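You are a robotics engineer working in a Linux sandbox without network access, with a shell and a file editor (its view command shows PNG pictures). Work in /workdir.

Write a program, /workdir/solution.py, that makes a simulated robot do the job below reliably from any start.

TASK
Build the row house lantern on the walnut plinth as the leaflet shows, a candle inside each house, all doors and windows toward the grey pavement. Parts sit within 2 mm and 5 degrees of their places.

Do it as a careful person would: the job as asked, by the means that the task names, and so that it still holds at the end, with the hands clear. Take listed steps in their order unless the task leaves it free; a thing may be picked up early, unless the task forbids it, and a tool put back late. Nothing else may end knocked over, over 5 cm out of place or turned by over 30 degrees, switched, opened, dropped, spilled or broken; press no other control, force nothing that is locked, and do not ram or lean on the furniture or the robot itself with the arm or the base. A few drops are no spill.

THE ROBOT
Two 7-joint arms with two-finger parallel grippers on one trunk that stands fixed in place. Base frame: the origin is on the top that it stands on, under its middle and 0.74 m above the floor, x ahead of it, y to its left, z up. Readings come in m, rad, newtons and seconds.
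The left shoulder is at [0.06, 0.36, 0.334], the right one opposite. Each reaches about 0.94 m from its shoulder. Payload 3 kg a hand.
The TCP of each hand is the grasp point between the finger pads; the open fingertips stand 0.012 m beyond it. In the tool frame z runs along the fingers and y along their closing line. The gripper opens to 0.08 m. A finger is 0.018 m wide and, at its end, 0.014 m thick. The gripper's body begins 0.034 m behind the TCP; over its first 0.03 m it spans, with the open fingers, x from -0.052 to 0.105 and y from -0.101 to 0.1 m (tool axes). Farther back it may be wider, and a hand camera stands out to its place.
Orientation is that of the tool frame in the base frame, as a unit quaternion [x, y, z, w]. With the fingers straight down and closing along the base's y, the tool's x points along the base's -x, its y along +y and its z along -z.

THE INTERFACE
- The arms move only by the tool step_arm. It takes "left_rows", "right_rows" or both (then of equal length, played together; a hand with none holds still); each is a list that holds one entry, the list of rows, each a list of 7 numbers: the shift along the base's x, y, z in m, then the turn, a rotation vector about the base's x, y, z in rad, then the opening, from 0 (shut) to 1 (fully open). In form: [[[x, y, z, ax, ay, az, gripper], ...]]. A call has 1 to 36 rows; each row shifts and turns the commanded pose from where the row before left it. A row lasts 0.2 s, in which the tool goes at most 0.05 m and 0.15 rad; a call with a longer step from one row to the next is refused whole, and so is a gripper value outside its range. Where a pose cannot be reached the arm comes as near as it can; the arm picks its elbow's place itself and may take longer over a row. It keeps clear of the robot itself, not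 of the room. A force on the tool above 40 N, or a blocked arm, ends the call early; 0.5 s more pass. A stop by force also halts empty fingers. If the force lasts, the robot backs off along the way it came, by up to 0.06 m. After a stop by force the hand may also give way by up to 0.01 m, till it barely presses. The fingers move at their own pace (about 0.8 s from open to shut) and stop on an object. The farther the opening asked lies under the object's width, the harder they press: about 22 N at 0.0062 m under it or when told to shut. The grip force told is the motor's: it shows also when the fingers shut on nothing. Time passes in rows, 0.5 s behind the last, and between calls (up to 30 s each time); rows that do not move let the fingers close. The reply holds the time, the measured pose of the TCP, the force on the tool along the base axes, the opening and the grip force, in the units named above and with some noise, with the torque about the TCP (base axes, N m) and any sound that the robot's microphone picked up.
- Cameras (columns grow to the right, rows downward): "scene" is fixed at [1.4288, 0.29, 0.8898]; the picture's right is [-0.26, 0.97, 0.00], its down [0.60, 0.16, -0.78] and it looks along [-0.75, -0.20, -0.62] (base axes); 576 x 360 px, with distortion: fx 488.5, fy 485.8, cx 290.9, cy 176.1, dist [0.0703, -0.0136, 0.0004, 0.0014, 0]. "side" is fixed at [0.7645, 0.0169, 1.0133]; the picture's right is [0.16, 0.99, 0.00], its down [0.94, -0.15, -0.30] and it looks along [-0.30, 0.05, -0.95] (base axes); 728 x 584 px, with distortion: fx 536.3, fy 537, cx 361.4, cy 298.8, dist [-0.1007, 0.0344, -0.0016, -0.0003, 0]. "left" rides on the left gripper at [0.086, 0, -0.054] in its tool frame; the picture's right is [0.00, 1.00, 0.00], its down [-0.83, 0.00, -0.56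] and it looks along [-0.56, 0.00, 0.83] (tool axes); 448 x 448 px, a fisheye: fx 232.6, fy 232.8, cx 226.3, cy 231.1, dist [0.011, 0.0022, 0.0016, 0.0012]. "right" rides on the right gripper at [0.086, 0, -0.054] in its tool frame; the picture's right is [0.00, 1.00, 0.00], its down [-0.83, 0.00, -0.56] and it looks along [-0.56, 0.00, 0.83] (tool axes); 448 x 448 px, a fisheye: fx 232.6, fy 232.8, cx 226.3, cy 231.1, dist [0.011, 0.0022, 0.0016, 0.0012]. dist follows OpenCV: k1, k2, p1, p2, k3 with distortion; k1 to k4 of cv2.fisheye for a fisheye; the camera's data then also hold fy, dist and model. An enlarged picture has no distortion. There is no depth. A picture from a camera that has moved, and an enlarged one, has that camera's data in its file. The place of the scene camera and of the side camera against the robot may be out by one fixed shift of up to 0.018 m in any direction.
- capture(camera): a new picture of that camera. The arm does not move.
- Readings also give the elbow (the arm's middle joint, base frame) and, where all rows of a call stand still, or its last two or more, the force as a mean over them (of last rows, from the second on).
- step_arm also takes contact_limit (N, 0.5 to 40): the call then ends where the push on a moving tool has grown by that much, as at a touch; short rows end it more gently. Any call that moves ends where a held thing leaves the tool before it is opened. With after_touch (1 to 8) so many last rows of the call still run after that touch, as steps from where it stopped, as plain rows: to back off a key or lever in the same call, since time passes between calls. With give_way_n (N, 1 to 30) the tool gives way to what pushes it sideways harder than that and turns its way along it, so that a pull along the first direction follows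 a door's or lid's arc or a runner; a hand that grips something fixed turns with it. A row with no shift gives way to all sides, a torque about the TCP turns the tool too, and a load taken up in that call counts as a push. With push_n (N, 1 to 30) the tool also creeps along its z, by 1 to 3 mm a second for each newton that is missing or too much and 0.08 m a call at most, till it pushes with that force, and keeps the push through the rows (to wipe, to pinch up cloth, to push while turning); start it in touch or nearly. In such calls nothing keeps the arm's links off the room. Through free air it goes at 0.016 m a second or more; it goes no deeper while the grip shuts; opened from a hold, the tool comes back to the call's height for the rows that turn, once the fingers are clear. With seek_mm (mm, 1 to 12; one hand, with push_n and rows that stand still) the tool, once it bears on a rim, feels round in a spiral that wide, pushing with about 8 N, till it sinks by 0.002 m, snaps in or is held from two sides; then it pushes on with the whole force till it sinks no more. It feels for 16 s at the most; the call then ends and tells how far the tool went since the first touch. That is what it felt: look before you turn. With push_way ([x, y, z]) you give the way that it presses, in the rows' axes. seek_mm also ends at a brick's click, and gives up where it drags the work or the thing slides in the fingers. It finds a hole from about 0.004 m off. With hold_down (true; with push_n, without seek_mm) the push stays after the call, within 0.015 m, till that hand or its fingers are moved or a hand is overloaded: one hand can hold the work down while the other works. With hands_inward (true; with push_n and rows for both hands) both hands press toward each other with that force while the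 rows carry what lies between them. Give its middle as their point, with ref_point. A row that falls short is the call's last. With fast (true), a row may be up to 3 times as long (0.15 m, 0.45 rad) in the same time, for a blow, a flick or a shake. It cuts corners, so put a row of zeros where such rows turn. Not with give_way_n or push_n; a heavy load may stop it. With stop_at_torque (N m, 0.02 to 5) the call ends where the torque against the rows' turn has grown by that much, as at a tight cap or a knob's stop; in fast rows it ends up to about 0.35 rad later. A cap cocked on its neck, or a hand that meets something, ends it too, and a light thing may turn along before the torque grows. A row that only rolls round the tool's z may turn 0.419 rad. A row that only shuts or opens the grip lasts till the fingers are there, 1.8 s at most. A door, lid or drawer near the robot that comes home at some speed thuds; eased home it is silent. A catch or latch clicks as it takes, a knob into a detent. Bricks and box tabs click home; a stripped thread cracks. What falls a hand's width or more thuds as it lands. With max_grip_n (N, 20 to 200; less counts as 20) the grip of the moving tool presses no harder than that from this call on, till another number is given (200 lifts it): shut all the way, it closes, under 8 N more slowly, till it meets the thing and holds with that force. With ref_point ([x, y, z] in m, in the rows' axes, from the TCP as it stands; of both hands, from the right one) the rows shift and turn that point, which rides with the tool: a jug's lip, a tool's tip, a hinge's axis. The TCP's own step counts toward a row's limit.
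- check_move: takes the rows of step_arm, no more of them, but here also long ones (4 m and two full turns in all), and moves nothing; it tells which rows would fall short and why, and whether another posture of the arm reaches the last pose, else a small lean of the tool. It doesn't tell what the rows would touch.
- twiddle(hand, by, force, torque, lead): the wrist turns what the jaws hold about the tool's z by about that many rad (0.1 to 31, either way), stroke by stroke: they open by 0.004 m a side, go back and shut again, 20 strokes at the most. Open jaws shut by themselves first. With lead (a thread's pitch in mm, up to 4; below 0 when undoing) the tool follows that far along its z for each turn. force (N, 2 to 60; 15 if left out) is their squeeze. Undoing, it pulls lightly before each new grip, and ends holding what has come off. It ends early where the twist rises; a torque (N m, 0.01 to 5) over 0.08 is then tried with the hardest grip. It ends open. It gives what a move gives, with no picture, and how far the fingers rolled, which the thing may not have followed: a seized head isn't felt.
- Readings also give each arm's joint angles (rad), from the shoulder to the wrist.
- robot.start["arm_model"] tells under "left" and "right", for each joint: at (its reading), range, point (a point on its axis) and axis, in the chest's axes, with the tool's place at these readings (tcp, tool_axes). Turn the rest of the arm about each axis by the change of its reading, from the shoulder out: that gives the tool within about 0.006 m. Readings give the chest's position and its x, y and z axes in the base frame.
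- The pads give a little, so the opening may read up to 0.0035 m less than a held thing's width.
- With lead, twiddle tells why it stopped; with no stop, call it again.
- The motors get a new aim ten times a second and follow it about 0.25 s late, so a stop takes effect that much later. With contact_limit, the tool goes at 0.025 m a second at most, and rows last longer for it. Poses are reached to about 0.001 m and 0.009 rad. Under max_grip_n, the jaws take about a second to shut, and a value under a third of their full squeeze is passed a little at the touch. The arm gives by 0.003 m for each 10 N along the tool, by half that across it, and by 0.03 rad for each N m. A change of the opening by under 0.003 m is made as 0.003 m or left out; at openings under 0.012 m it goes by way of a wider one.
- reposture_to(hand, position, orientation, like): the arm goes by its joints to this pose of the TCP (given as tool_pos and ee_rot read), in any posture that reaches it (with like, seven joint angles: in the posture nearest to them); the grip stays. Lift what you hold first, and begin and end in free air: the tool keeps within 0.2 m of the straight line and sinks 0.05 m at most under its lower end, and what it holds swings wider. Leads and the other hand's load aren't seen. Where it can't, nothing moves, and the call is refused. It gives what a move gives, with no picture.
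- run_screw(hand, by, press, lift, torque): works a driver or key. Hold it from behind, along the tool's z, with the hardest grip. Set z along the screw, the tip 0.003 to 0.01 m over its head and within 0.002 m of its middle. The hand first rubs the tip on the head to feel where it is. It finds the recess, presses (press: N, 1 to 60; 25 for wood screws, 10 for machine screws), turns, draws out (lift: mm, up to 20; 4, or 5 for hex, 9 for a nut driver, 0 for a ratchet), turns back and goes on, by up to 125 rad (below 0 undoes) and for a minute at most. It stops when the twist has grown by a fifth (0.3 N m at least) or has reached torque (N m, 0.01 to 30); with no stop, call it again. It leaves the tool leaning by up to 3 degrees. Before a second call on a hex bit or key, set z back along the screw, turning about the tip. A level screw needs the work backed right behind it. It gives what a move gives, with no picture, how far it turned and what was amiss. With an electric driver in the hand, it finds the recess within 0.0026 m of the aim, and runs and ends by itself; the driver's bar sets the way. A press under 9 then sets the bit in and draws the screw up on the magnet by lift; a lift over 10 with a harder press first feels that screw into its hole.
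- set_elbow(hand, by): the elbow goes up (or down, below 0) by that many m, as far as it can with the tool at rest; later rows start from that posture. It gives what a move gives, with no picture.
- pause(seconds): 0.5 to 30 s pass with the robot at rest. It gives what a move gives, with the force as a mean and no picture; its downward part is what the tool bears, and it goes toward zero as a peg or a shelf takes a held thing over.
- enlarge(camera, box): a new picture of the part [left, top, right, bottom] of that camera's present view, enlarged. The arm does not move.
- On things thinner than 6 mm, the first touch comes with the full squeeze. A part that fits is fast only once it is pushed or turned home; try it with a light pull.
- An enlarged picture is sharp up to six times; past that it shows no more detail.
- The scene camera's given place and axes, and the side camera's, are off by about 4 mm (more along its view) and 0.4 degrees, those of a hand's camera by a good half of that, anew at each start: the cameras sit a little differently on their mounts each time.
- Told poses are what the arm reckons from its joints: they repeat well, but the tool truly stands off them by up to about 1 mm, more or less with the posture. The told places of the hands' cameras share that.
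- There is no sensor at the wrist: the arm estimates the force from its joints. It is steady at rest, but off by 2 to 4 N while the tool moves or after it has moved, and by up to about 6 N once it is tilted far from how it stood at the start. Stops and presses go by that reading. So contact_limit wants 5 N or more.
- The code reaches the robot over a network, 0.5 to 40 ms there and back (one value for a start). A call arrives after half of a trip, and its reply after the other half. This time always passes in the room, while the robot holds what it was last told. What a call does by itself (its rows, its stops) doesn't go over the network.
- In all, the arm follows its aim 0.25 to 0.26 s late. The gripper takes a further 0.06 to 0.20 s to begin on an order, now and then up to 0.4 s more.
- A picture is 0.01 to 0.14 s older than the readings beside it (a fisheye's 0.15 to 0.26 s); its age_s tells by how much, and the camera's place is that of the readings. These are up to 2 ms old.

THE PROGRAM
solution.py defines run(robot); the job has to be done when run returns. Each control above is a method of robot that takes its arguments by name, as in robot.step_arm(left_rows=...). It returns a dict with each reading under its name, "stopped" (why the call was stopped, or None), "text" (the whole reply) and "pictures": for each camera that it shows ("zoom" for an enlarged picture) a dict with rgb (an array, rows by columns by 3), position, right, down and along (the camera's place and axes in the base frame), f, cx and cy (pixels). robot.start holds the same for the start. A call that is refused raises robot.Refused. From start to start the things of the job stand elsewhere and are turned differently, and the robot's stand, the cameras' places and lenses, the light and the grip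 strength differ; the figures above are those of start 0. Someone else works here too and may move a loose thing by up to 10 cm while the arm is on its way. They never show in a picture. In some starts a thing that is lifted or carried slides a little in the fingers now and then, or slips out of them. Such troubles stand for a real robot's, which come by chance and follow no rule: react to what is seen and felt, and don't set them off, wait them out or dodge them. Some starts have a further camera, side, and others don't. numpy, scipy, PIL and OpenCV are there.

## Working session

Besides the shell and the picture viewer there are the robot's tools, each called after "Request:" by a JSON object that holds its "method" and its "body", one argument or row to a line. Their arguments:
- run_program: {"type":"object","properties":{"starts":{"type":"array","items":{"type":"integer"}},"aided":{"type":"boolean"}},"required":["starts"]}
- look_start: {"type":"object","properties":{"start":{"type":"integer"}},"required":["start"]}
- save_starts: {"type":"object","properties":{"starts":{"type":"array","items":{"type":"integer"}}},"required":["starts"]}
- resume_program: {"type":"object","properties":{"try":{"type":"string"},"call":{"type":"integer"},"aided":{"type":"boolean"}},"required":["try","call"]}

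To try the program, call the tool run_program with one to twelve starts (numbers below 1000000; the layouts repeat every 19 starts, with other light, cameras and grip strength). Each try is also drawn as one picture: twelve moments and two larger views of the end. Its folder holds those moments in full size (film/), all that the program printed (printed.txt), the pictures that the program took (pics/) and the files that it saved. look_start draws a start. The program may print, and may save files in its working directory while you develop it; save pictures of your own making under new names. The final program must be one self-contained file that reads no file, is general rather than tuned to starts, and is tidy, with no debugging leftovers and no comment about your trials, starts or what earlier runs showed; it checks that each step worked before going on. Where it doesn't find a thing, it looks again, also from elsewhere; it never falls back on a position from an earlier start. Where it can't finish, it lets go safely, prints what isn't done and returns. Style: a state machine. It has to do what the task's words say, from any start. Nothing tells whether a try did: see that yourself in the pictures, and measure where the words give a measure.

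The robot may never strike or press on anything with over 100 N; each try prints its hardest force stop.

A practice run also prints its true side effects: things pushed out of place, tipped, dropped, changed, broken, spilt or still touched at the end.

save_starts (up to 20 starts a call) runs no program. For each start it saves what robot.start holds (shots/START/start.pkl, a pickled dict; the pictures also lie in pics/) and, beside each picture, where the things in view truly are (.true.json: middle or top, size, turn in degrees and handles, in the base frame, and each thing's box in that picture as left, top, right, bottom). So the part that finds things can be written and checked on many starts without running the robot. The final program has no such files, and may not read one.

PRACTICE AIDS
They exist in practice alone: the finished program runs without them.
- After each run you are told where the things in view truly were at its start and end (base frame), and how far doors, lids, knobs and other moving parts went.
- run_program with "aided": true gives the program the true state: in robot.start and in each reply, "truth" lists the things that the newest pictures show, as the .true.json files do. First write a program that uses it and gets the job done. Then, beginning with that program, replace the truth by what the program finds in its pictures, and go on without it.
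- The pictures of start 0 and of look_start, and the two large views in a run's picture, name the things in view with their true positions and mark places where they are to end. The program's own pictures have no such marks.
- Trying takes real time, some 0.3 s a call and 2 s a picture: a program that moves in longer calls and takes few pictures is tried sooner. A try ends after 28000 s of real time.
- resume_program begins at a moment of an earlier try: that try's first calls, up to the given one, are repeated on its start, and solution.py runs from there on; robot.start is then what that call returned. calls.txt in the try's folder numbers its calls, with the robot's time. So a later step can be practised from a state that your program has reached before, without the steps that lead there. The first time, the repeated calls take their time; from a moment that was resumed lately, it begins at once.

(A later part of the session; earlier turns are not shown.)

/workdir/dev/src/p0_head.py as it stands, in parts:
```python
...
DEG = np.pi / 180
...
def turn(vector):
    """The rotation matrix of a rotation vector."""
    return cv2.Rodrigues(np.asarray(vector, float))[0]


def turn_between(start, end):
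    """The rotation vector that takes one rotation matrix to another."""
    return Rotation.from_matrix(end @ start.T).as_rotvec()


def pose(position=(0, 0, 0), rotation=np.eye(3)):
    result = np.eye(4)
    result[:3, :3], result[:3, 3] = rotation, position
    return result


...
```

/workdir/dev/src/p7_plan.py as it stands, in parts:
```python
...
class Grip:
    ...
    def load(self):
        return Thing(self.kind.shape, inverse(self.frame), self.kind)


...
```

```bash
cd /workdir/runs/014_start0; grep -c . printed.txt; grep -n Setback printed.txt | cut -c1-150 | awk -F: '{print $2":"$3}' | sort | uniq -c | sort -rn | head -30; grep -v stopped printed.txt | head -70 | cut -c1-170
```

```text
728
      2 Setback with the teal upper floor of panel 5: it is 1.8 mm and 1.7 degrees off
      2 Setback with the mansard roof of panel 6: it is 5.7 mm and 0.1 degrees off
      2 Setback with the mansard roof of panel 6: it is 5.6 mm and 0.3 degrees off
      2 Setback with the mansard roof of panel 6: it is 5.5 mm and 0.2 degrees off
      2 Setback with the mansard roof of panel 6: it is 5.5 mm and 0.1 degrees off
      2 Setback with the mansard roof of panel 6: it is 5.1 mm and 0.1 degrees off
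      1 Setback with the yellow upper floor of panel 4: its support is not where it was
      1 Setback with the yellow ground floor of panel 3: it is 1.8 mm and 0.2 degrees off
      1 Setback with the yellow ground floor of panel 3: it is 1.8 mm and 0.0 degrees off
      1 Setback with the tree of panel 8: the fingers have no room
      1 Setback with the tree of panel 8: it is 4.8 mm and 1.0 degrees off
      1 Setback with the tree of panel 8: it is 3.8 mm and 1.0 degrees off
      1 Setback with the tree of panel 8: it is 3.7 mm and 0.9 degrees off
      1 Setback with the tree of panel 8: a part is set aside
      1 Setback with the teal upper floor of panel 5: its support is not where it was
      1 Setback with the teal upper floor of panel 4: its support is not where it was
      1 Setback with the teal upper floor of panel 4: it is 2.1 mm and 0.3 degrees off
      1 Setback with the teal ground floor of panel 3: it is 3.4 mm and 0.1 degrees off
      1 Setback with the red upper floor of panel 4: its support is not where it was
      1 Setback with the mansard roof of panel 6: it is 5.8 mm and 0.2 degrees off
      1 Setback with the mansard roof of panel 6: it is 5.6 mm and 0.1 degrees off
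      1 Setback with the mansard roof of panel 6: it is 5.4 mm and 0.2 degrees off
      1 Setback with the mansard roof of panel 6: it is 5.4 mm and 0.1 degrees off
      1 Setback with the mansard roof of panel 6: it is 5.3 mm and 0.1 degrees off
      1 Setback with the mansard roof of panel 6: it is 5.1 mm and 0.2 degrees off
      1 Setback with the mansard roof of panel 6: it is 1.9 mm and 0.0 degrees off
      1 Setback with the gable roof of panel 6: its support is not where it was
      1 Setback with the gable roof of panel 6: it is 2.3 mm and 0.4 degrees off
      1 Setback with the gable roof of panel 6: it is 1.9 mm and 0.2 degrees off
      1 Setback with the flat roof of panel 6: it is 1.7 mm and 0.2 degrees off
survey>CALIBRATE n36 t27 real41 cpu4 4 things
calibrate>TAKE_STOCK n57 t60 real71 cpu2 [-2.  -0.2 -2.7] [-0.31 -0.02  0.35]
take_stock>CHOOSE n57 t60 real92 cpu21 21 things
choose>INSPECT n57 t60 real92 cpu0 == the candle of panel 2
    examine@61 candle 1 e0.96 p0.68 s198 lead 999 lean 0 err 0.6 0.5 y0.0
plan>APPROACH n63 t87 real110 cpu0 left final=True az-0 tilt-0 gap47 at [0.   0.   0.02]
    refit@68 candle e0.98 p0.75 s191 moved [ 0.8 -0.1  0.5] err 1.5 0.5 y0.0
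    feel -0.1 force [-0.4 -0.5  1.6]
grasp>TRANSPORT n72 t99 real120 cpu0 gap 33.0
    held@77 e0.68 p0.48 s170 moved [-1.1 -0.1  0.2] turn 1.1 err 0.9 0.0 y0.0
    refit@78 plinth e0.90 p0.66 s1592 moved [ 0.3 -0.3 -0.2] err 1.0 -0.0 y0.3
    feel 0.2 force [-1.   0.2  1.1]
    refit@88 candle e0.92 p0.69 s161 moved [0.3 0.1 0.4] err 1.1 -0.7 y0.0
    refit@88 plinth e0.78 p0.72 s2479 moved [-0.3  0.  -0.1] err 0.8 0.0 y0.2
    mismatch 0.69 mm 0.1 deg
choose>INSPECT n88 t117 real144 cpu0 == the candle of panel 2
    examine@92 candle 1 e0.96 p0.78 s198 lead 999 lean 0 err 0.5 0.9 y0.0
plan>APPROACH n94 t122 real148 cpu0 left final=True az-12 tilt-0 gap47 at [0.   0.   0.02]
    refit@99 candle e0.97 p0.76 s198 moved [ 0.4 -0.   0.2] err 0.9 0.9 y0.0
    feel 0.6 force [ 0.6 -0.8  0.2]
grasp>TRANSPORT n103 t133 real158 cpu0 gap 33.0
    held@108 e0.73 p0.46 s167 moved [ 1.  -0.   0.2] turn 1.7 err 1.6 -1.1 y0.0
    refit@109 plinth e0.87 p0.73 s1856 moved [ 0.8 -0.6 -0.2] err 1.5 -0.5 y0.3
    feel 1.0 force [ 0.2 -0.7 -0.4]
    refit@119 candle e0.94 p0.68 s159 moved [-0.  -0.2  0.5] err 0.6 -0.7 y0.0
    refit@119 plinth e0.89 p0.76 s2213 moved [-1.   0.6 -0.4] err 0.5 0.1 y0.3
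    mismatch 1.48 mm 0.1 deg
choose>INSPECT n119 t152 real181 cpu0 == the candle of panel 2
    examine@123 candle 1 e0.97 p0.84 s198 lead 999 lean 0 err 0.7 0.7 y0.0
plan>APPROACH n125 t156 real186 cpu0 left final=True az24 tilt-0 gap47 at [0.   0.   0.02]
    refit@130 candle e0.97 p0.87 s191 moved [0.1 0.4 0.4] err 0.8 1.1 y0.0
    feel 0.3 force [ 0.  -1.9  1.1]
grasp>TRANSPORT n134 t168 real197 cpu0 gap 33.0
    held@139 e0.66 p0.46 s176 moved [-0.9  0.  -0. ] turn 0.9 err 0.6 -0.4 y0.0
    refit@140 plinth e0.93 p0.72 s1477 moved [ 1.3 -0.7 -0.1] err 1.8 -0.6 y0.4
    feel 0.4 force [-1.1 -1.9  7.1]
    refit@150 candle e0.94 p0.69 s159 moved [ 0.5 -0.6  0.4] err 0.8 -0.3 y0.0
    refit@150 plinth e0.90 p0.69 s1443 moved [-0.8  0.4 -0.8] err 1.1 -0.2 y0.4
    mismatch 1.92 mm 0.0 deg
Setback with the candle of panel 2: it is 1.9 mm and 0.0 degrees off
plan>APPROACH n152 t188 real222 cpu0 left final=True az-48 tilt-0 gap47 at [0.   0.   0.02]
    refit@157 candle e0.98 p0.69 s159 moved [0.2 0.1 0.2] err 1.0 -0.2 y0.0
    feel -0.3 force [ 1.4 -0.9  0.2]
grasp>TRANSPORT n161 t198 real232 cpu0 gap 33.0
    held@166 e0.65 p0.43 s173 moved [-0.5  0.2 -0. ] turn 1.0 err 0.5 -0.2 y0.0
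    refit@167 plinth e0.94 p0.67 s1510 moved [ 0.6 -0.3  0.1] err 1.7 -0.5 y0.4
    feel 0.2 force [ 0.  -1.8  0.8]
    refit@177 candle e0.93 p0.69 s159 moved [ 1.  -0.4  0.4] err 1.2 -1.0 y0.0
    refit@177 plinth e0.90 p0.65 s1416 moved [-0.6  0.5 -0.6] err 1.1 -0.0 y0.4
    mismatch 2.12 mm 0.0 deg
Setback with the candle of panel 2: it is 2.1 mm and 0.0 degrees off
plan>APPROACH n179 t216 real254 cpu0 left final=True az-48 tilt-0 gap47 at [0.   0.   0.02]
    refit@184 candle e0.98 p0.75 s161 moved [ 0.4 -0.2  0.2] err 1.5 -1.2 y0.0
    feel 0.2 force [ 0.3 -2.3  0.3]
grasp>TRANSPORT n188 t227 real263 cpu0 gap 33.0
    held@193 e0.64 p0.45 s170 moved [-0.6 -0.1  0.6] turn 1.3 err 1.0 -0.3 y0.0
    refit@194 plinth e0.94 p0.78 s1496 moved [ 0.8 -0.7 -0.1] err 1.9 -0.7 y0.4
    feel 0.8 force [0.3 0.6 2.3]
    refit@204 candle e0.93 p0.67 s161 moved [-0.6 -0.4  0.5] err 0.7 -0.2 y0.0
    refit@204 plinth e0.91 p0.69 s1453 moved [-0.9  0.7 -0.6] err 1.0 0.0 y0.4
    mismatch 1.52 mm 0.0 deg
choose>INSPECT n204 t244 real283 cpu0 == the red ground floor of panel 3
    examine@208 red ground floor 1 e0.77 p0.64 s1104 lead 78 lean 0 err 0.6 -0.4 y0.3
plan>APPROACH n210 t248 real288 cpu0 left final=True az53 tilt-0 gap64 at [0.    0.    0.036]
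    refit@215 red ground floor e0.77 p0.66 s886 moved [-0.3  1.1 -0.1] err 0.3 0.7 y0.5
    feel 0.5 force [ 1.2 -1.1  2. ]
grasp>TRANSPORT n219 t261 real299 cpu0 gap 52.0
    held@224 e0.77 p0.69 s695 moved [ 0.5 -0.4  0. ] turn 0.4 err -0.9 0.4 y0.1
    refit@225 plinth e0.92 p0.83 s1051 moved [-1.6  0.2 -0.2] err -0.6 0.2 y0.4
    feel 0.5 force [ 0.5 -1.4  3.9]
```

View /workdir/runs/014_start0/film.png

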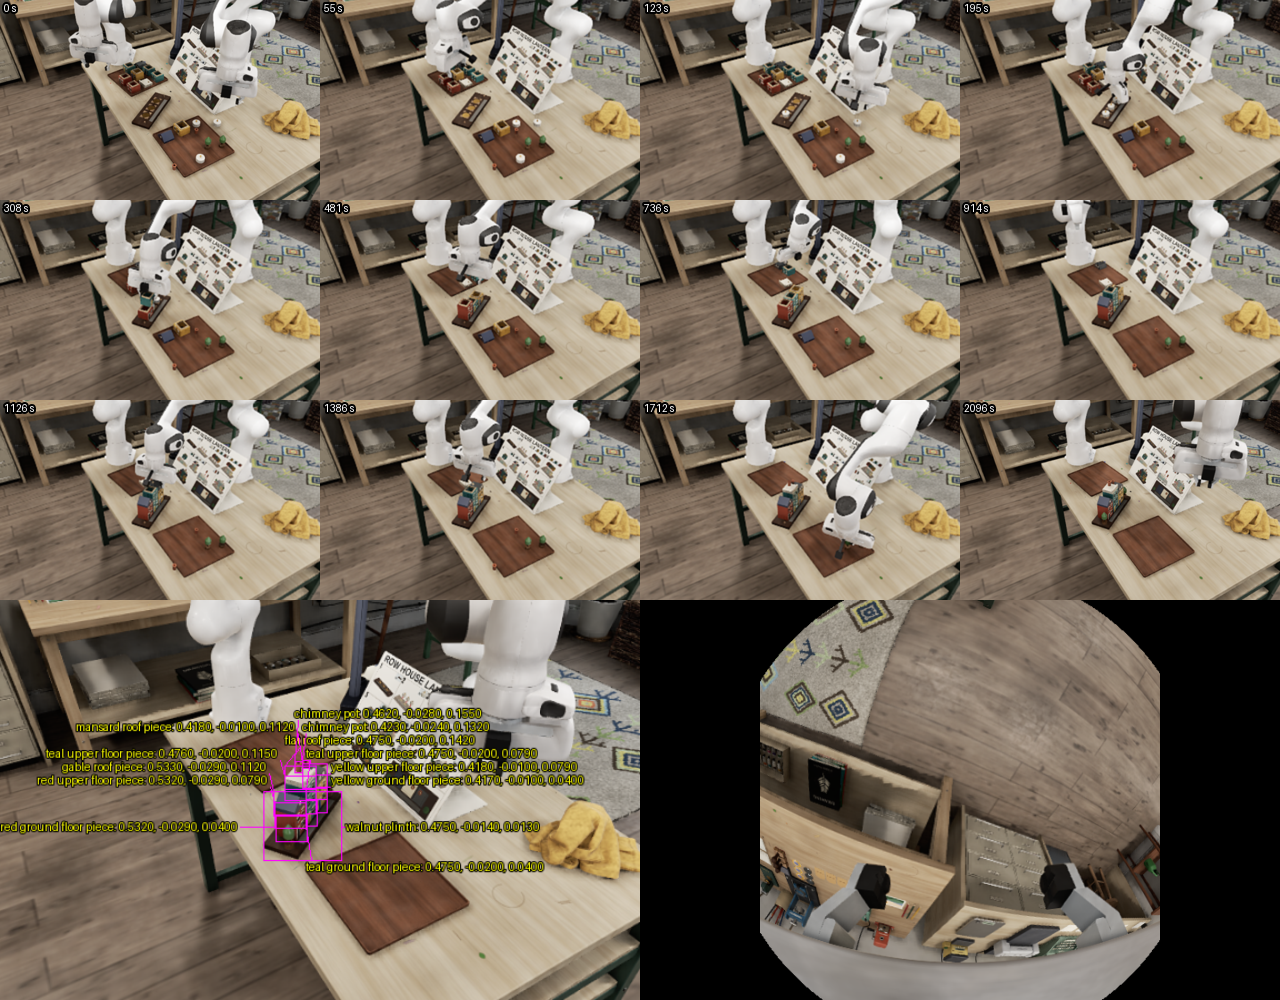

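```bash
cd /workdir/runs/014_start0; grep -v stopped printed.txt | sed -n 71,250p | cut -c1-125 | grep -v "^grasp\|examine" ; cd /workdir/dev; python3 - <<'E'
import pickle
d=pickle.load(open('/workdir/runs/014_start0/calls.pkl','rb'))
n,kw,r,t=d['log'][76]; print(n,r['truth'][:2], r.keys())
import collections; c=collections.defaultdict(list)
for n,kw,r,t in d['log']: c[n].append(t)
print({k:(len(v),round(sum(v)/len(v),2)) for k,v in c.items()})
E
```

```text
    refit@235 red ground floor e0.74 p0.44 s865 moved [ 0.6 -0.2  0.1] err -0.2 0.3 y-0.3
    refit@235 plinth e0.88 p0.59 s1056 moved [ 0.7 -0.1  0.1] err 0.1 0.1 y0.4
    mismatch 0.28 mm 0.3 deg
choose>INSPECT n235 t281 real327 cpu0 == the teal ground floor of panel 3
    refused way@236
plan>APPROACH n242 t289 real336 cpu0 left final=True az50 tilt-10 gap64 at [0.006 0.    0.036]
    refit@247 teal ground floor e0.81 p0.71 s751 moved [ 0.3  0.9 -0.2] err 0.7 -0.0 y-0.3
    feel 0.3 force [-0.2 -0.4  0. ]
    held@256 e0.76 p0.87 s620 moved [ 1.  -0.3 -0.2] turn 0.1 err -1.1 0.1 y0.4
    refit@257 plinth e0.84 p0.67 s907 moved [ 0.8 -0.2 -0.4] err 1.0 -0.1 y0.5
    feel 0.6 force [-0.6  0.   1.4]
    refit@267 teal ground floor e0.74 p0.66 s867 moved [ 0.3 -0.   0.4] err -0.6 -0.1 y-0.4
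    refit@267 plinth e0.89 p0.71 s1231 moved [0.5 0.2 0.2] err 0.4 0.1 y0.5
    mismatch 0.30 mm 0.1 deg
choose>INSPECT n267 t322 real377 cpu0 == the yellow ground floor of panel 3
plan>APPROACH n273 t330 real386 cpu0 left final=True az53 tilt-0 gap64 at [0.    0.    0.036]
    refit@278 yellow ground floor e0.82 p0.64 s885 moved [ 0.   1.2 -0.1] err 0.4 0.6 y-0.0
    feel -0.5 force [ 0.9 -0.9  0.9]
    held@287 e0.74 p0.72 s686 moved [ 1.1 -0.1 -0.7] turn 0.1 err -1.0 -0.2 y-0.4
    refit@288 plinth e0.93 p0.80 s927 moved [-0.7 -0.  -0.3] err -0.3 0.1 y0.5
    feel 0.4 force [-0.9 -1.6  2. ]
    refit@298 yellow ground floor e0.77 p0.48 s871 moved [ 0.8 -0.2  0.4] err 0.0 0.6 y-0.5
    refit@298 plinth e0.91 p0.70 s1214 moved [ 0.3 -0.1  0.2] err 0.1 -0.0 y0.5
    mismatch 0.55 mm 0.0 deg
choose>INSPECT n298 t363 real425 cpu0 == the red upper floor of panel 4
plan>APPROACH n304 t371 real434 cpu0 left final=True az52 tilt-0 gap64 at [0.   0.   0.03]
    refit@309 red upper floor e0.80 p0.54 s879 moved [-0.2  1.6 -0.3] err 1.3 0.5 y0.5
    feel 0.1 force [ 1.  -0.1 -0.5]
    held@318 e0.81 p0.66 s680 moved [ 0.  -0.2 -0.3] turn 0.2 err -0.5 0.4 y-0.0
    refit@319 red ground floor e0.91 p0.76 s860 moved [-1.  -0.3 -0.7] err -1.2 -0.1 y0.3
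    feel 1.3 force [-0.7  0.1  1.4]
    refit@329 red upper floor e0.74 p0.59 s866 moved [ 0.6 -0.3  0.7] err -0.2 0.9 y0.1
    refit@329 red ground floor e0.30 p0.16 s12 moved [ 3.1 -1.1  0. ] err 1.8 -1.1 y-3.2
Setback with the red upper floor of panel 4: its support is not where it was
survey>TAKE_STOCK n362 t428 real496 cpu1 21 things
take_stock>CHOOSE n362 t428 real497 cpu1 21 things
choose>VERIFY n362 t428 real497 cpu0 == the teal ground floor of panel 3
    refit@366 teal ground floor e0.81 p0.76 s885 moved [ 0.9 -0.7  0.2] err 0.0 -0.9 y-0.5
    refit@366 plinth e0.79 p0.43 s613 moved [ 4.2 -1.3  0.1] err 4.2 -1.3 y0.5
    mismatch 3.42 mm 0.1 deg
Setback with the teal ground floor of panel 3: it is 3.4 mm and 0.1 degrees off
plan>APPROACH n371 t445 real514 cpu4 left final=True az-9 tilt0 gap64 at [0.   0.   0.04]
    refit@376 teal ground floor e0.74 p0.73 s537 moved [ 0.9  0.9 -0.2] err 0.9 0.0 y-0.4
    feel -0.7 force [-0.3 -1.6 -0.1]
    held@385 e0.77 p0.89 s690 moved [ 0.5 -0.5 -1. ] turn 0.2 err 1.1 0.7 y0.3
    refit@386 plinth e0.67 p0.44 s833 moved [-3.   1.5  0. ] err 1.3 0.2 y0.6
    feel 0.4 force [0.7 0.9 2. ]
    refit@396 teal ground floor e0.75 p0.76 s623 moved [-0.5 -0.2  0.1] err 0.9 0.0 y0.4
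    refit@396 plinth e0.87 p0.72 s1129 moved [-0.4 -0.2  0.4] err 0.8 -0.0 y0.4
    mismatch 0.25 mm 0.0 deg
choose>VERIFY n396 t477 real549 cpu0 == the yellow ground floor of panel 3
    refit@400 yellow ground floor e0.77 p0.75 s783 moved [ 1.  -0.3  0.4] err 1.8 0.4 y-0.5
    refit@400 plinth e0.90 p0.77 s669 moved [-0.2 -0.2 -0.2] err 0.7 -0.2 y0.5
    mismatch 1.79 mm 0.0 deg
Setback with the yellow ground floor of panel 3: it is 1.8 mm and 0.0 degrees off
plan>APPROACH n402 t480 real552 cpu0 left final=True az-10 tilt0 gap64 at [0.   0.   0.04]
    refit@407 yellow ground floor e0.85 p0.71 s806 moved [ 0.4  0.3 -0.1] err 2.2 0.7 y-0.5
    feel -0.1 force [-1.1 -0.7  1.1]
    held@416 e0.77 p0.91 s688 moved [-0.3 -0.6  0. ] turn 0.1 err 2.0 0.3 y0.5
    refit@417 plinth e0.91 p0.73 s914 moved [ 0.9  0.2 -0.1] err 1.6 -0.1 y0.5
    feel 0.4 force [ 1.  -1.3  1.4]
    refit@427 yellow ground floor e0.76 p0.71 s785 moved [ 0.1 -0.2  0.5] err 1.2 0.4 y-0.3
    refit@427 plinth e0.85 p0.61 s682 moved [-1.5  0.1 -0.1] err 0.1 0.0 y0.5
    mismatch 1.76 mm 0.2 deg
Setback with the yellow ground floor of panel 3: it is 1.8 mm and 0.2 degrees off
plan>APPROACH n429 t507 real582 cpu0 left final=True az171 tilt0 gap64 at [0.    0.    0.036]
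    refit@434 yellow ground floor e0.83 p0.58 s885 moved [-2.3  0.1 -0.2] err -1.1 0.5 y-0.3
    feel -0.2 force [-0.8 -0.9  0.7]
    held@443 e0.76 p0.82 s685 moved [ 0.1 -0.5 -0.6] turn 0.0 err -1.2 0.1 y0.4
    refit@444 plinth e0.94 p0.77 s936 moved [-0.4 -0.4 -0.1] err -0.3 -0.4 y0.5
    feel 0.6 force [0.8 0.1 1.1]
    refit@454 yellow ground floor e0.79 p0.47 s871 moved [0.6 0.2 0.4] err -0.2 -0.4 y-0.1
    refit@454 plinth e0.91 p0.75 s1210 moved [0.2 0.2 0.4] err -0.1 -0.2 y0.5
    mismatch 0.44 mm 0.4 deg
choose>VERIFY n454 t539 real616 cpu0 == the red upper floor of panel 4
    refit@458 red upper floor e0.75 p0.58 s866 moved [-0.1 -0.2  0.5] err -0.5 0.6 y-0.1
    refit@458 red ground floor e0.67 p0.45 s66 moved [ 0.6 -0.2 -0. ] err -0.8 -0.4 y-0.2
    mismatch 0.59 mm 0.0 deg
choose>INSPECT n458 t542 real619 cpu0 == the teal upper floor of panel 4
plan>APPROACH n464 t550 real626 cpu0 left final=True az50 tilt-0 gap64 at [0.   0.   0.03]
    refit@469 teal upper floor e0.80 p0.68 s878 moved [-0.5  1.4 -0.1] err 1.0 1.0 y0.3
    feel 0.9 force [ 0.  -0.8  0. ]
    held@478 e0.79 p0.87 s680 moved [ 0.5 -0.1 -0.6] turn 0.2 err -0.8 0.5 y0.2
    refit@479 teal ground floor e0.89 p0.82 s860 moved [-0.5  0.  -0.3] err -0.4 -0.1 y0.4
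    feel 0.7 force [0.7 1.6 2.2]
    refit@489 teal upper floor e0.76 p0.61 s866 moved [ 0.2 -0.7  0.6] err -0.8 0.2 y0.5
    refit@489 teal ground floor e0.83 p0.05 s64 moved [-1.3  0.2  0. ] err -2.8 0.1 y0.8
    mismatch 2.13 mm 0.3 deg
Setback with the teal upper floor of panel 4: it is 2.1 mm and 0.3 degrees off
plan>APPROACH n491 t582 real659 cpu0 left final=True az-10 tilt0 gap64 at [0.   0.   0.03]
    refit@496 teal upper floor e0.83 p0.68 s804 moved [ 2.   0.2 -0.5] err 1.2 0.5 y0.6
    feel 0.3 force [-0.5 -0.1  0.8]
    held@505 e0.72 p0.83 s684 moved [ 0.   0.1 -0.3] turn 0.2 err 0.9 0.3 y0.6
    refit@506 teal ground floor e0.91 p0.75 s797 moved [ 3.7 -0.6 -0.1] err 0.9 -0.5 y0.4
    feel 0.6 force [-2.  -2.   3.9]
    refit@516 teal upper floor e0.78 p0.63 s791 moved [0.2 0.2 0.2] err 1.5 0.5 y0.4
    refit@516 teal ground floor e0.00 p0.00 s0 moved [-4. -4.  0.] err -3.1 -4.5 y-1.3
Setback with the teal upper floor of panel 4: its support is not where it was
survey>TAKE_STOCK n548 t628 real711 cpu1 21 things
take_stock>CHOOSE n548 t628 real712 cpu1 21 things
choose>VERIFY n548 t628 real712 cpu0 == the yellow ground floor of panel 3
    refit@552 yellow ground floor e0.78 p0.65 s732 moved [-2.1 -0.1  0.4] err 1.4 -0.7 y-0.1
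    refit@552 plinth e0.81 p0.65 s541 moved [-2.6  0.4  0.4] err 1.1 -0.4 y0.5
    mismatch 0.89 mm 0.5 deg
choose>VERIFY n552 t633 real716 cpu0 == the red upper floor of panel 4
    refit@556 red upper floor e0.73 p0.73 s957 moved [ 0.6  0.1 -0.5] err 1.3 0.4 y0.1
    refit@556 red ground floor e0.64 p0.88 s260 moved [ 0.4  0.2 -0.3] err 0.8 -0.4 y-0.1
    mismatch 0.56 mm 0.2 deg
choose>VERIFY n556 t636 real719 cpu0 == the teal upper floor of panel 4
    refit@560 teal upper floor e0.79 p0.59 s890 moved [ 2.5 -0.8 -0.2] err 1.4 0.1 y0.5
    refit@560 teal ground floor e0.83 p0.50 s138 moved [ 3.7 -0.9 -0. ] err 2.1 -1.0 y0.5
    mismatch 0.69 mm 0.1 deg
choose>INSPECT n560 t639 real721 cpu0 == the yellow upper floor of panel 4
plan>APPROACH n570 t653 real733 cpu0 left final=True az-133 tilt0 gap64 at [0.   0.   0.03]
    refit@575 yellow upper floor e0.84 p0.61 s879 moved [-1.2 -0.4 -0. ] err -0.6 0.2 y0.1
    feel 0.3 force [-0.4 -1.2  1.2]
    held@585 e0.76 p0.82 s679 moved [-1.  -0.5  0. ] turn 0.3 err 1.0 0.7 y0.1
    refit@586 yellow ground floor e0.90 p0.72 s797 moved [-3.6  1.1 -0.5] err 1.6 -0.3 y-0.2
    feel 0.3 force [-0.5 -0.8  1.1]
    refit@596 yellow upper floor e0.78 p0.75 s785 moved [ 0.2 -0.7 -0.3] err 1.4 0.0 y0.0
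    refit@596 yellow ground floor e0.00 p0.00 s0 moved [-4. -4.  0.] err -2.4 -3.3 y-1.9
Setback with the yellow upper floor of panel 4: its support is not where it was
survey>TAKE_STOCK n628 t710 real797 cpu1 21 things
take_stock>CHOOSE n628 t710 real798 cpu1 21 things
choose>VERIFY n628 t710 real798 cpu0 == the red upper floor of panel 4
    refit@632 red upper floor e0.71 p0.71 s958 moved [-0.4 -0.1 -0. ] err 1.0 0.5 y0.0
    refit@632 red ground floor e0.59 p0.87 s260 moved [-0.3 -0.1 -0.4] err 0.6 -0.4 y-0.2
    mismatch 0.49 mm 0.3 deg
choose>VERIFY n632 t715 real802 cpu0 == the teal upper floor of panel 4
    refit@636 teal upper floor e0.79 p0.60 s893 moved [ 3.6 -1.1  0. ] err 1.5 0.1 y0.6
    refit@636 teal ground floor e0.78 p0.50 s139 moved [ 3.8 -1.1 -0. ] err 2.3 -0.9 y0.6
    mismatch 0.82 mm 0.1 deg
choose>VERIFY n636 t718 real805 cpu0 == the yellow upper floor of panel 4
    refit@640 yellow upper floor e0.76 p0.66 s893 moved [-3.9  0.7  0.2] err 1.3 -0.4 y0.1
    refit@640 yellow ground floor e0.75 p0.50 s143 moved [-2.6 -0.3  0. ] err 2.8 -0.7 y0.3
    mismatch 1.58 mm 0.2 deg
choose>INSPECT n640 t721 real808 cpu0 == the teal upper floor of panel 5
plan>APPROACH n646 t724 real813 cpu1 left final=True az-125 tilt20 gap64 at [-0.009  0.     0.029]
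    refit@652 teal upper floor e0.86 p0.61 s923 moved [-0.4 -0.6  0.5] err -0.1 -1.3 y0.3
    feel 0.1 force [ 0.3 -2.9 -1. ]
    held@662 e0.78 p0.73 s826 moved [-0.1 -0.4  0. ] turn 0.4 err 1.2 0.4 y0.0
    refit@663 teal upper floor e0.93 p0.65 s859 moved [ 2.4 -0.  -0.1] err 1.4 0.2 y0.4
    feel 0.8 force [-0.1  2.1  3.9]
    refit@673 teal upper floor e0.74 p0.79 s867 moved [-0.2 -0.6  0.1] err 0.6 0.3 y-0.4
    refit@673 teal upper floor e0.80 p0.09 s77 moved [ 1.   0.8 -0. ] err 2.4 1.0 y-2.1
    mismatch 1.83 mm 1.7 deg
Setback with the teal upper floor of panel 5: it is 1.8 mm and 1.7 degrees off
plan>APPROACH n675 t765 real856 cpu0 left final=True az-9 tilt-0 gap64 at [0.   0.   0.03]
    refit@680 teal upper floor e0.82 p0.75 s878 moved [ 0.2  0.3 -0. ] err 0.8 0.6 y-0.4
    feel 0.1 force [ 1.2  0.3 -0.4]
    held@689 e0.73 p0.85 s675 moved [-0.1 -0.5 -0.3] turn 0.4 err 1.1 0.1 y0.5
    refit@690 teal upper floor e0.84 p0.68 s914 moved [-0.7 -0.8  0.2] err 1.7 0.2 y-0.5
    feel 0.3 force [-1.3  2.4  3.7]
    refit@700 teal upper floor e0.75 p0.79 s867 moved [-0.3 -0.5 -0.3] err 0.8 0.4 y-0.5
    refit@700 teal upper floor e0.79 p0.09 s77 moved [ 0.9  0.7 -0. ] err 2.6 0.9 y-2.2
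    mismatch 1.76 mm 1.7 deg
Setback with the teal upper floor of panel 5: it is 1.8 mm and 1.7 degrees off
plan>APPROACH n702 t789 real886 cpu0 left final=True az-9 tilt-0 gap64 at [0.   0.   0.03]
    refit@707 teal upper floor e0.83 p0.74 s878 moved [ 0.1 -0.2  0. ] err 0.8 0.2 y-0.4
    feel -0.8 force [0.4 0.4 0.4]
    held@716 e0.70 p0.88 s683 moved [-1.4 -0.2 -0.6] turn 0.7 err 0.7 0.3 y0.5
enlarge [{'name': 'walnut plinth', 'centre': [0.474, -0.014, 0.013], 'size': [0.25, 0.09, 0.025], 'yaw': 170.0, 'tilt': 0, 'foot_top_z': [0.0, 0.025]}, {'name': 'battery candle', 'centre': [0.493, -0.001, 0.092], 'size': [0.035, 0.035, 0.032], 'yaw': 8.0, 'tilt': 1, 'foot_top_z': [0.076, 0.109]}] dict_keys(['stopped', 'text', '1.95 times; it has an f, cx and cy of its own', 'truth', 'pictures'])
{'step_arm': (759, 2.09), 'reposture_to': (9, 2.91), 'check_move': (434, 0.24), 'pause': (230, 0.77), 'enlarge': (392, 0.56)}
```

```bash
cd /workdir/runs/014_start0; grep -n "panel 6" printed.txt | grep mansard | head -3; grep -v stopped printed.txt | awk '/INSPECT.*mansard/{f=1} f' | head -32 | cut -c1-125 | grep -v "^grasp"; echo ...; grep -v stopped printed.txt | awk '/INSPECT.*chimney/{f=1} f' | head -120 | cut -c1-125 | grep -v "^grasp"; grep stopped printed.txt | cut -c1-60 | sed 's/@[0-9]*//' | sort | uniq -c
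```

```text
295:choose>INSPECT n805 t899 real1003 cpu0 == the mansard roof of panel 6
308:Setback with the mansard roof of panel 6: it is 5.5 mm and 0.1 degrees off
320:Setback with the mansard roof of panel 6: it is 5.7 mm and 0.1 degrees off
choose>INSPECT n805 t899 real1003 cpu0 == the mansard roof of panel 6
    examine@809 mansard roof 1 e0.83 p0.78 s486 lead 61 lean 0 err 0.6 -0.1 y0.1
plan>APPROACH n814 t914 real1021 cpu6 left final=True az-127 tilt40 gap64 at [-0.015  0.     0.021]
    refit@819 mansard roof e0.89 p0.79 s386 moved [-0.5 -0.2  0.5] err 0.1 -0.3 y0.2
    feel -0.3 force [ 1.3 -3.  -1.8]
    held@829 e0.87 p0.97 s310 moved [-0.9 -0.4 -0.7] turn 0.1 err 0.7 0.6 y-0.0
    refit@830 yellow upper floor e0.85 p0.60 s916 moved [-2.  -0.1 -0. ] err 0.4 0.3 y-0.2
    feel -0.4 force [-0.2  3.6  4. ]
    refit@840 mansard roof e0.85 p0.92 s249 moved [ 0.9 -0.2 -0.5] err 2.0 0.4 y0.0
    refit@840 yellow upper floor e0.87 p0.50 s31 moved [-3.8 -3.  -0. ] err -3.5 -2.7 y-0.1
    mismatch 5.49 mm 0.1 deg
Setback with the mansard roof of panel 6: it is 5.5 mm and 0.1 degrees off
plan>APPROACH n842 t957 real1068 cpu0 left final=True az-9 tilt0 gap64 at [0.   0.   0.02]
    refit@847 mansard roof e0.88 p0.94 s244 moved [-0.3  0.1 -0.3] err 1.7 0.5 y-0.1
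    feel 0.4 force [-0.7  1.3  0.2]
    held@856 e0.83 p0.95 s296 moved [-0.9 -0.3  0.5] turn 0.9 err 1.0 0.4 y0.4
    refit@857 yellow upper floor e0.85 p0.80 s648 moved [ 4.5  3.3 -0.5] err 1.0 0.6 y-0.3
    feel 0.0 force [-0.2 -0.1  1.2]
    refit@867 mansard roof e0.86 p0.92 s249 moved [ 1.3 -0.1 -0.3] err 2.0 -0.2 y-0.2
    refit@867 yellow upper floor e0.89 p0.50 s31 moved [-3.8 -2.8 -0. ] err -2.8 -2.2 y-0.3
    mismatch 5.71 mm 0.1 deg
Setback with the mansard roof of panel 6: it is 5.7 mm and 0.1 degrees off
plan>APPROACH n869 t986 real1109 cpu0 left final=True az-9 tilt0 gap64 at [0.   0.   0.02]
    refit@874 mansard roof e0.88 p0.94 s238 moved [-0.4  0.2 -0.3] err 1.6 0.1 y-0.3
    feel 0.1 force [-0.3 -0.2  1. ]
    held@883 e0.83 p0.96 s296 moved [-0.2 -0.5 -0.3] turn 0.6 err 0.8 0.6 y0.2
    refit@884 yellow upper floor e0.84 p0.82 s649 moved [ 4.   3.3 -0.6] err 1.2 0.1 y-0.4
    feel 0.0 force [1.  0.1 3.4]
    refit@894 mansard roof e0.86 p0.92 s247 moved [ 0.8 -1.4 -0.2] err 1.7 0.1 y0.2
...
choose>INSPECT n1330 t1488 real1679 cpu0 == the chimney pot of panel 7
    examine@1334 chimney pot 1 e0.86 p0.92 s133 lead 999 lean 0 err 1.2 1.0 y0.0
plan>APPROACH n1336 t1495 real1684 cpu0 left final=True az-12 tilt0 gap28 at [0.   0.   0.02]
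    refit@1341 chimney pot e0.89 p0.92 s129 moved [0.1 0.2 0.2] err 1.3 1.1 y0.0
    feel 0.5 force [ 0.3 -0.9 -0.3]
    held@1350 e0.72 p0.55 s123 moved [-0.  -0.4 -0.2] turn 0.0 err 1.8 -0.5 y0.0
    refit@1351 mansard roof e0.95 p0.85 s246 moved [-2.5  1.3  0.2] err 1.3 -0.6 y0.2
    feel 1.3 force [-0.5 -0.9  1.1]
    refit@1361 chimney pot e0.83 p0.68 s124 moved [-1.1 -0.4  0.2] err 0.7 -0.2 y0.0
    refit@1361 mansard roof e0.93 p0.96 s159 moved [-1.   0.2 -0.2] err 0.3 -0.3 y-0.2
    mismatch 0.80 mm 0.2 deg
choose>INSPECT n1361 t1523 real1708 cpu0 == the chimney pot of panel 7
    examine@1365 chimney pot 1 e0.86 p0.74 s132 lead 999 lean 0 err 1.2 0.6 y0.0
plan>APPROACH n1370 t1552 real1741 cpu16 left final=True az-48 tilt0 gap23 at [0.   0.   0.02]
    refit@1375 chimney pot e0.83 p0.91 s129 moved [ 0.2 -0.8  0.2] err 1.4 -0.1 y0.0
    feel 3.3 force [ 0.1 -0.2  1.7]
Setback with the chimney pot of panel 7: the hand met something
survey>TAKE_STOCK n1413 t1595 real1776 cpu1 20 things
take_stock>CHOOSE n1413 t1595 real1777 cpu1 21 things
choose>VERIFY n1413 t1595 real1777 cpu0 == the gable roof of panel 6
    refit@1417 gable roof e0.81 p0.84 s365 moved [ 2.2  1.5 -0.1] err 0.9 0.7 y0.7
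    refit@1417 red upper floor e0.61 p0.85 s256 moved [ 2.3  1.8 -0.3] err 1.5 -0.3 y0.4
    mismatch 1.52 mm 0.3 deg
choose>VERIFY n1417 t1600 real1781 cpu0 == the flat roof of panel 6
    refit@1421 flat roof e0.79 p0.74 s493 moved [ 3.  -1.1  0.3] err 2.0 0.4 y0.3
    refit@1421 teal upper floor e0.74 p0.25 s148 moved [ 1.3 -0.2 -0. ] err 0.2 0.6 y0.6
    mismatch 1.73 mm 0.2 deg
Setback with the flat roof of panel 6: it is 1.7 mm and 0.2 degrees off
plan>APPROACH n1423 t1603 real1783 cpu0 left final=True az-10 tilt-0 gap64 at [0.    0.    0.016]
    refit@1428 flat roof e0.84 p0.71 s436 moved [ 0.   0.5 -0.6] err 2.0 0.8 y0.3
    feel 0.3 force [-1.7  0.2  1.2]
    held@1437 e0.69 p0.13 s360 moved [-0.4 -0.6  0.1] turn 0.2 err 1.5 0.0 y-0.1
    refit@1438 teal upper floor e0.87 p0.66 s859 moved [1.3 0.4 0. ] err 1.4 0.0 y-0.2
    feel 0.3 force [-0.5  0.2  4.4]
    refit@1448 flat roof e0.78 p0.71 s433 moved [ 0.  -0.5 -0.1] err 2.1 -0.1 y0.0
    refit@1448 teal upper floor e0.80 p0.20 s82 moved [-0.2  0.   0.1] err 1.2 0.0 y-0.2
    mismatch 0.22 mm 0.2 deg
choose>VERIFY n1448 t1630 real1809 cpu0 == the chimney pot of panel 7
    refit@1452 chimney pot e0.82 p0.71 s133 moved [-1.7  0.7  0.2] err 1.3 -0.1 y0.0
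    refit@1452 mansard roof e0.88 p0.93 s115 moved [-1.5  0.8 -0.2] err 0.8 -0.2 y-0.3
    mismatch 0.87 mm 0.2 deg
choose>INSPECT n1452 t1632 real1811 cpu0 == the chimney pot of panel 7
    examine@1456 chimney pot 1 e0.86 p0.74 s133 lead 999 lean 0 err 1.1 0.7 y0.0
plan>APPROACH n1461 t1663 real1844 cpu17 left final=True az-48 tilt10 gap23 at [-0.003  0.     0.02 ]
    refit@1466 chimney pot e0.90 p0.88 s126 moved [-0.1 -0.7  0.3] err 1.0 -0.0 y0.0
    feel -0.3 force [0.3 0.  0.7]
    held@1475 e0.77 p0.72 s115 moved [ 0.5 -0.  -1.1] turn 0.0 err 1.4 -0.0 y0.0
    refit@1476 flat roof e0.93 p0.94 s381 moved [ 1.3 -0.1  0.7] err 1.6 -0.6 y-0.0
    feel -0.4 force [0.9 1.2 6. ]
    refit@1486 chimney pot e0.81 p0.73 s132 moved [ 0.3 -0.3 -0.1] err 1.4 -0.9 y0.0
    refit@1486 flat roof e0.87 p0.57 s428 moved [ 0.3 -0.2  0.4] err 1.9 -0.8 y0.1
    mismatch 0.17 mm 0.1 deg
choose>INSPECT n1486 t1697 real1873 cpu0 == the tree of panel 8
    examine@1490 tree 1 e0.76 p0.92 s206 lead 999 lean 0 
plan>APPROACH n1492 t1701 real1879 cpu1 left final=True az-12 tilt-20 gap38 at [0.014 0.    0.043]
    refit@1497 tree e0.80 p0.85 s238 moved [ 0.9 -0.4  0.1] 
    feel 0.2 force [-1.2 -3.5  0. ]
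    held@1506 e0.64 p0.49 s235 moved [ 0.  -0.3  0.5] turn 0.9 
    refit@1507 plinth e0.88 p0.29 s456 moved [-0.4  0.4 -0.8] err 0.2 0.0 y0.5
    feel 0.6 force [-0.6 -0.1  1.1]
    refit@1517 tree e0.81 p0.93 s209 moved [-0.5 -0.4  0.5] 
    refit@1517 plinth e0.87 p0.45 s805 moved [-0.1 -0.1 -0.2] err 0.1 -0.0 y0.5
    mismatch 0.61 mm 0.1 deg
choose>INSPECT n1517 t1734 real1909 cpu0 == the tree of panel 8
    examine@1521 tree 1 e0.72 p0.91 s210 lead 999 lean 0 
plan>APPROACH n1523 t1738 real1917 cpu4 left final=True az24 tilt30 gap38 at [-0.021  0.     0.04 ]
    refit@1528 tree e0.92 p0.97 s101 moved [-0.8  0.4 -0.2] 
    feel -0.2 force [0.6 1.3 2.3]
    held@1537 e0.75 p0.82 s173 moved [-0.5  0.1 -0.7] turn 0.6 
    refit@1538 plinth e0.99 p0.91 s499 moved [ 0.9 -0.2 -0.5] err 0.9 -0.3 y0.4
    feel -0.1 force [-0.1  0.6  1.2]
    refit@1548 tree e0.63 p0.71 s128 moved [ 1.1 -0.2 -0.1] 
    refit@1548 tree e0.67 p0.80 s111 moved [ 0.5  0.1 -3.3] 
    refit@1548 plinth e0.72 p0.29 s330 moved [-2.7  0.8  0.2] err -1.8 0.5 y0.4
    mismatch 4.83 mm 1.0 deg
Setback with the tree of panel 8: it is 4.8 mm and 1.0 degrees off
plan>APPROACH n1550 t1776 real1952 cpu3 left final=True az-12 tilt31 gap38 at [-0.021  0.     0.04 ]
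    refit@1555 tree e0.92 p0.83 s101 moved [ 0.1 -0.3  3.5] 
    feel 0.3 force [0.4 0.8 1.5]
    held@1564 e0.76 p0.79 s173 moved [0.2 0.1 0.4] turn 0.1 
    refit@1565 plinth e0.99 p0.86 s497 moved [ 2.8 -0.9 -0.5] err 1.1 -0.4 y0.4
Setback with the tree of panel 8: the fingers have no room
    held@1570 e0.76 p0.80 s169 moved [-0.1 -0.4 -0. ] turn 0.2 
    feel 0.4 force [1.5 0.8 1.9]
Setback with the tree of panel 8: a part is set aside
choose>INSPECT n1576 t1812 real1982 cpu0 == the tree of panel 8
    examine@1580 tree 1 e0.78 p0.88 s187 lead 999 lean 0 
plan>APPROACH n1582 t1819 real1993 cpu4 left final=True az-12 tilt30 gap38 at [-0.023  0.     0.044]
    refit@1587 tree e0.88 p0.97 s101 moved [ 0.8  0.4 -0.3] 
    feel -0.3 force [0.8 0.  2.4]
    held@1596 e0.80 p0.75 s168 moved [-0.2 -0.2 -0.4] turn 0.2 
    refit@1597 plinth e0.99 p0.77 s502 moved [-0.   0.1 -0.2] err 1.0 -0.3 y0.4
    feel -0.5 force [ 0.8 -0.7  1.9]
    refit@1607 tree e0.63 p0.81 s132 moved [ 0.9  0.2 -0.1] 
    refit@1607 tree e0.69 p0.82 s113 moved [ 0.2  0.4 -3.3] 
    refit@1607 plinth e0.94 p0.70 s316 moved [0.1 0.2 0.1] err 1.2 -0.1 y0.4
    mismatch 3.70 mm 0.9 deg
Setback with the tree of panel 8: it is 3.7 mm and 0.9 degrees off
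plan>APPROACH n1609 t1860 real2031 cpu4 left final=True az-36 tilt31 gap38 at [-0.023  0.     0.044]
    refit@1614 tree e0.92 p0.84 s101 moved [0.8 0.  0.5] 
    feel -0.4 force [ 0.9 -0.6  1.1]
    held@1623 e0.73 p0.81 s175 moved [-0.4  0.2 -0.8] turn 0.8 
    refit@1624 plinth e0.99 p0.82 s502 moved [-0.1 -0.2 -0.3] err 1.0 -0.3 y0.4
    feel -1.5 force [ 2.  -0.2  1.1]
    refit@1634 tree e0.64 p0.80 s132 moved [ 1.   0.7 -0.2] 
    refit@1634 tree e0.69 p0.81 s113 moved [ 0.4  0.9 -3.3] 
    refit@1634 plinth e0.93 p0.72 s322 moved [-0.   0.2  0.1] err 1.0 -0.1 y0.4
    mismatch 3.82 mm 1.0 deg
Setback with the tree of panel 8: it is 3.8 mm and 1.0 degrees off
plan>APPROACH n1636 t1900 real2068 cpu2 left final=True az-48 tilt30 gap38 at [-0.021  0.     0.04 ]
    refit@1641 tree e0.93 p0.84 s101 moved [-0.  -0.2  3.5] 
      1     stopped: stopped in row 10 (left hand): the force on
      7     stopped: stopped in row 11 (left hand): the force o
     11     stopped: stopped in row 11 (left hand): the force on
      1     stopped: stopped in row 12 (left hand): the force o
      3     stopped: stopped in row 12 (left hand): the force on
      1     stopped: stopped in row 12 (left hand): the force on 
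      1     stopped: stopped in row 5 (left hand): the force on
```

```bash
cd /workdir/dev; cat > t_track.py <<'E'
from off import *
d=pickle.load(open(sys.argv[1]+'/calls.pkl','rb'))
def tool(r): return pose(r['left_tool_pos'],Rotation.from_quat(r['left_ee_rot']).as_matrix())
prev=tool(d['start']); out={}
for i,(n,kw,r,t) in enumerate(d['log']):
    if not isinstance(r,dict) or 'left_tool_pos' not in r: continue
    now=tool(r)
    if n=='step_arm' and 'left_rows' in kw and not r['stopped']:
        rows=np.array(kw['left_rows'][0]); R=prev[:3,:3]
        for w in rows[:,3:6]: R=turn(w)@R
        e=(now[:3,3]-prev[:3,3]-rows[:,:3].sum(0))*1e3; a=turn_between(R,now[:3,:3])/DEG
        k='grip' if len(rows)==1 and not rows[0,:6].any() else ('feel_fine' if np.abs(rows[:,:3]).max()<.0016 else 'feel') if 'contact_limit' in kw else 'drive'
        out.setdefault(k,[]).append(np.r_[e,a,t,r['time']-t0])
    if n=='pause': out.setdefault('pause',[]).append(np.r_[(now-prev)[:3,3]*1e3,turn_between(prev[:3,:3],now[:3,:3])/DEG,t,r['time']-t0])
    prev=now; t0=r['time']
for k,v in out.items(): v=np.array(v); print(k,len(v),'mean',v.mean(0).round(2),'sd',v.std(0).round(2),'max',np.abs(v).max(0).round(2))
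for i in range(76,86): n,kw,r,t=d['log'][i]; print(i+1,n,r.get('stopped'),r.get('left_tool_pos'),r.get('left_contact_force'))
print(d['log'][81][2]['text'][:900])
E
python3 t_track.py ../runs/014_start0
```

```text
drive 404 mean [-0.07  0.04 -0.52  0.01  0.01 -0.01  2.    2.66] sd [0.45 0.44 5.18 0.18 0.19 0.18 1.46 2.12] max [ 2.8   1.34 78.7   0.59  0.67  0.69  8.28 25.7 ]
pause 230 mean [ 0.04 -0.02  0.01  0.    0.    0.    0.77  1.04] sd [0.21 0.18 0.24 0.07 0.08 0.09 0.24 0.05] max [0.5  0.6  1.1  0.59 0.26 0.47 1.72 1.1 ]
grip 151 mean [-0.01  0.02 -0.1  -0.    0.01 -0.01  1.5   1.42] sd [0.14 0.18 0.41 0.09 0.13 0.09 0.93 0.66] max [0.9  1.2  2.3  0.51 0.59 0.57 3.78 5.4 ]
feel 101 mean [-0.02 -0.04  0.17 -0.02 -0.04  0.01  2.89  3.05] sd [0.42 0.37 0.48 0.17 0.17 0.17 1.5  0.98] max [1.11 0.98 1.43 0.47 0.42 0.4  6.11 5.4 ]
feel_fine 76 mean [ 0.12 -0.14  0.72 -0.02 -0.01  0.    2.07  1.94] sd [0.39 0.35 0.96 0.18 0.2  0.19 1.53 0.62] max [1.06 0.92 2.6  0.42 0.63 0.42 5.1  3.  ]
77 enlarge None None None
78 enlarge None None None
79 check_move None None None
80 step_arm None [0.5323, -0.0297, 0.1053] [-0.3, -0.5, -1.1]
81 step_arm None [0.5321, -0.0292, 0.0483] [-0.8, -2.0, 0.1]
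82 step_arm stopped in row 12 (left hand): the force on the tool changed by as much as was asked; the commanded pose now lies on the row's line, as far along as the tool got [0.5327, -0.0291, 0.0369] [-1.0, 0.2, 1.1]
83 step_arm None [0.5326, -0.0291, 0.0368] [-0.9, 0.3, 0.8]
84 step_arm None [0.5322, -0.0283, 0.0971] [-1.1, -0.5, -1.9]
85 check_move None None None
86 step_arm None [0.5739, -0.0585, 0.1754] [-0.2, 0.4, -2.0]
time: 111.6
left_tool_pos: [0.5327, -0.0291, 0.0369]
left_ee_rot: [0.951, -0.308, 0.01, 0.003]
left_contact_force: [-1.0, 0.2, 1.1]
left_torque: [0.13, -0.15, 0.16]
left_finger_gap: 0.033
left_grasp_force: 21.9
left_joint angles: [0.478, 0.668, 0.202, 1.962, -0.257, 0.515, -2.909]
left_elbow: [0.2829, 0.2258, 0.5321]
right_tool_pos: [-0.1608, -0.9655, 0.3964]
right_ee_rot: [0.819, 0.574, -0.002, 0.002]
right_contact_force: [-1.1, -1.1, -0.5]
right_torque: [0.33, -0.07, -0.06]
right_finger_gap: 0.0801
right_grasp_force: 0.1
right_joint angles: [-1.864, 0.267, -0.065, 1.552, 0.017, 1.318, -0.012]
right_elbow: [0.0081, -0.5142, 0.6171]
left joints allow a turn about the tool's z of: [1.222, -5.76]
chest position: [-0.0002, -0.0001, 0.3342]
chest axes: [[1.0, 0.0, 0.0], [0.0, 1.0, 0.0], [0.0, 0.0, 1.0]]
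stopped in row 12 (left hand): the force on the tool changed by as much as was asked; the
```

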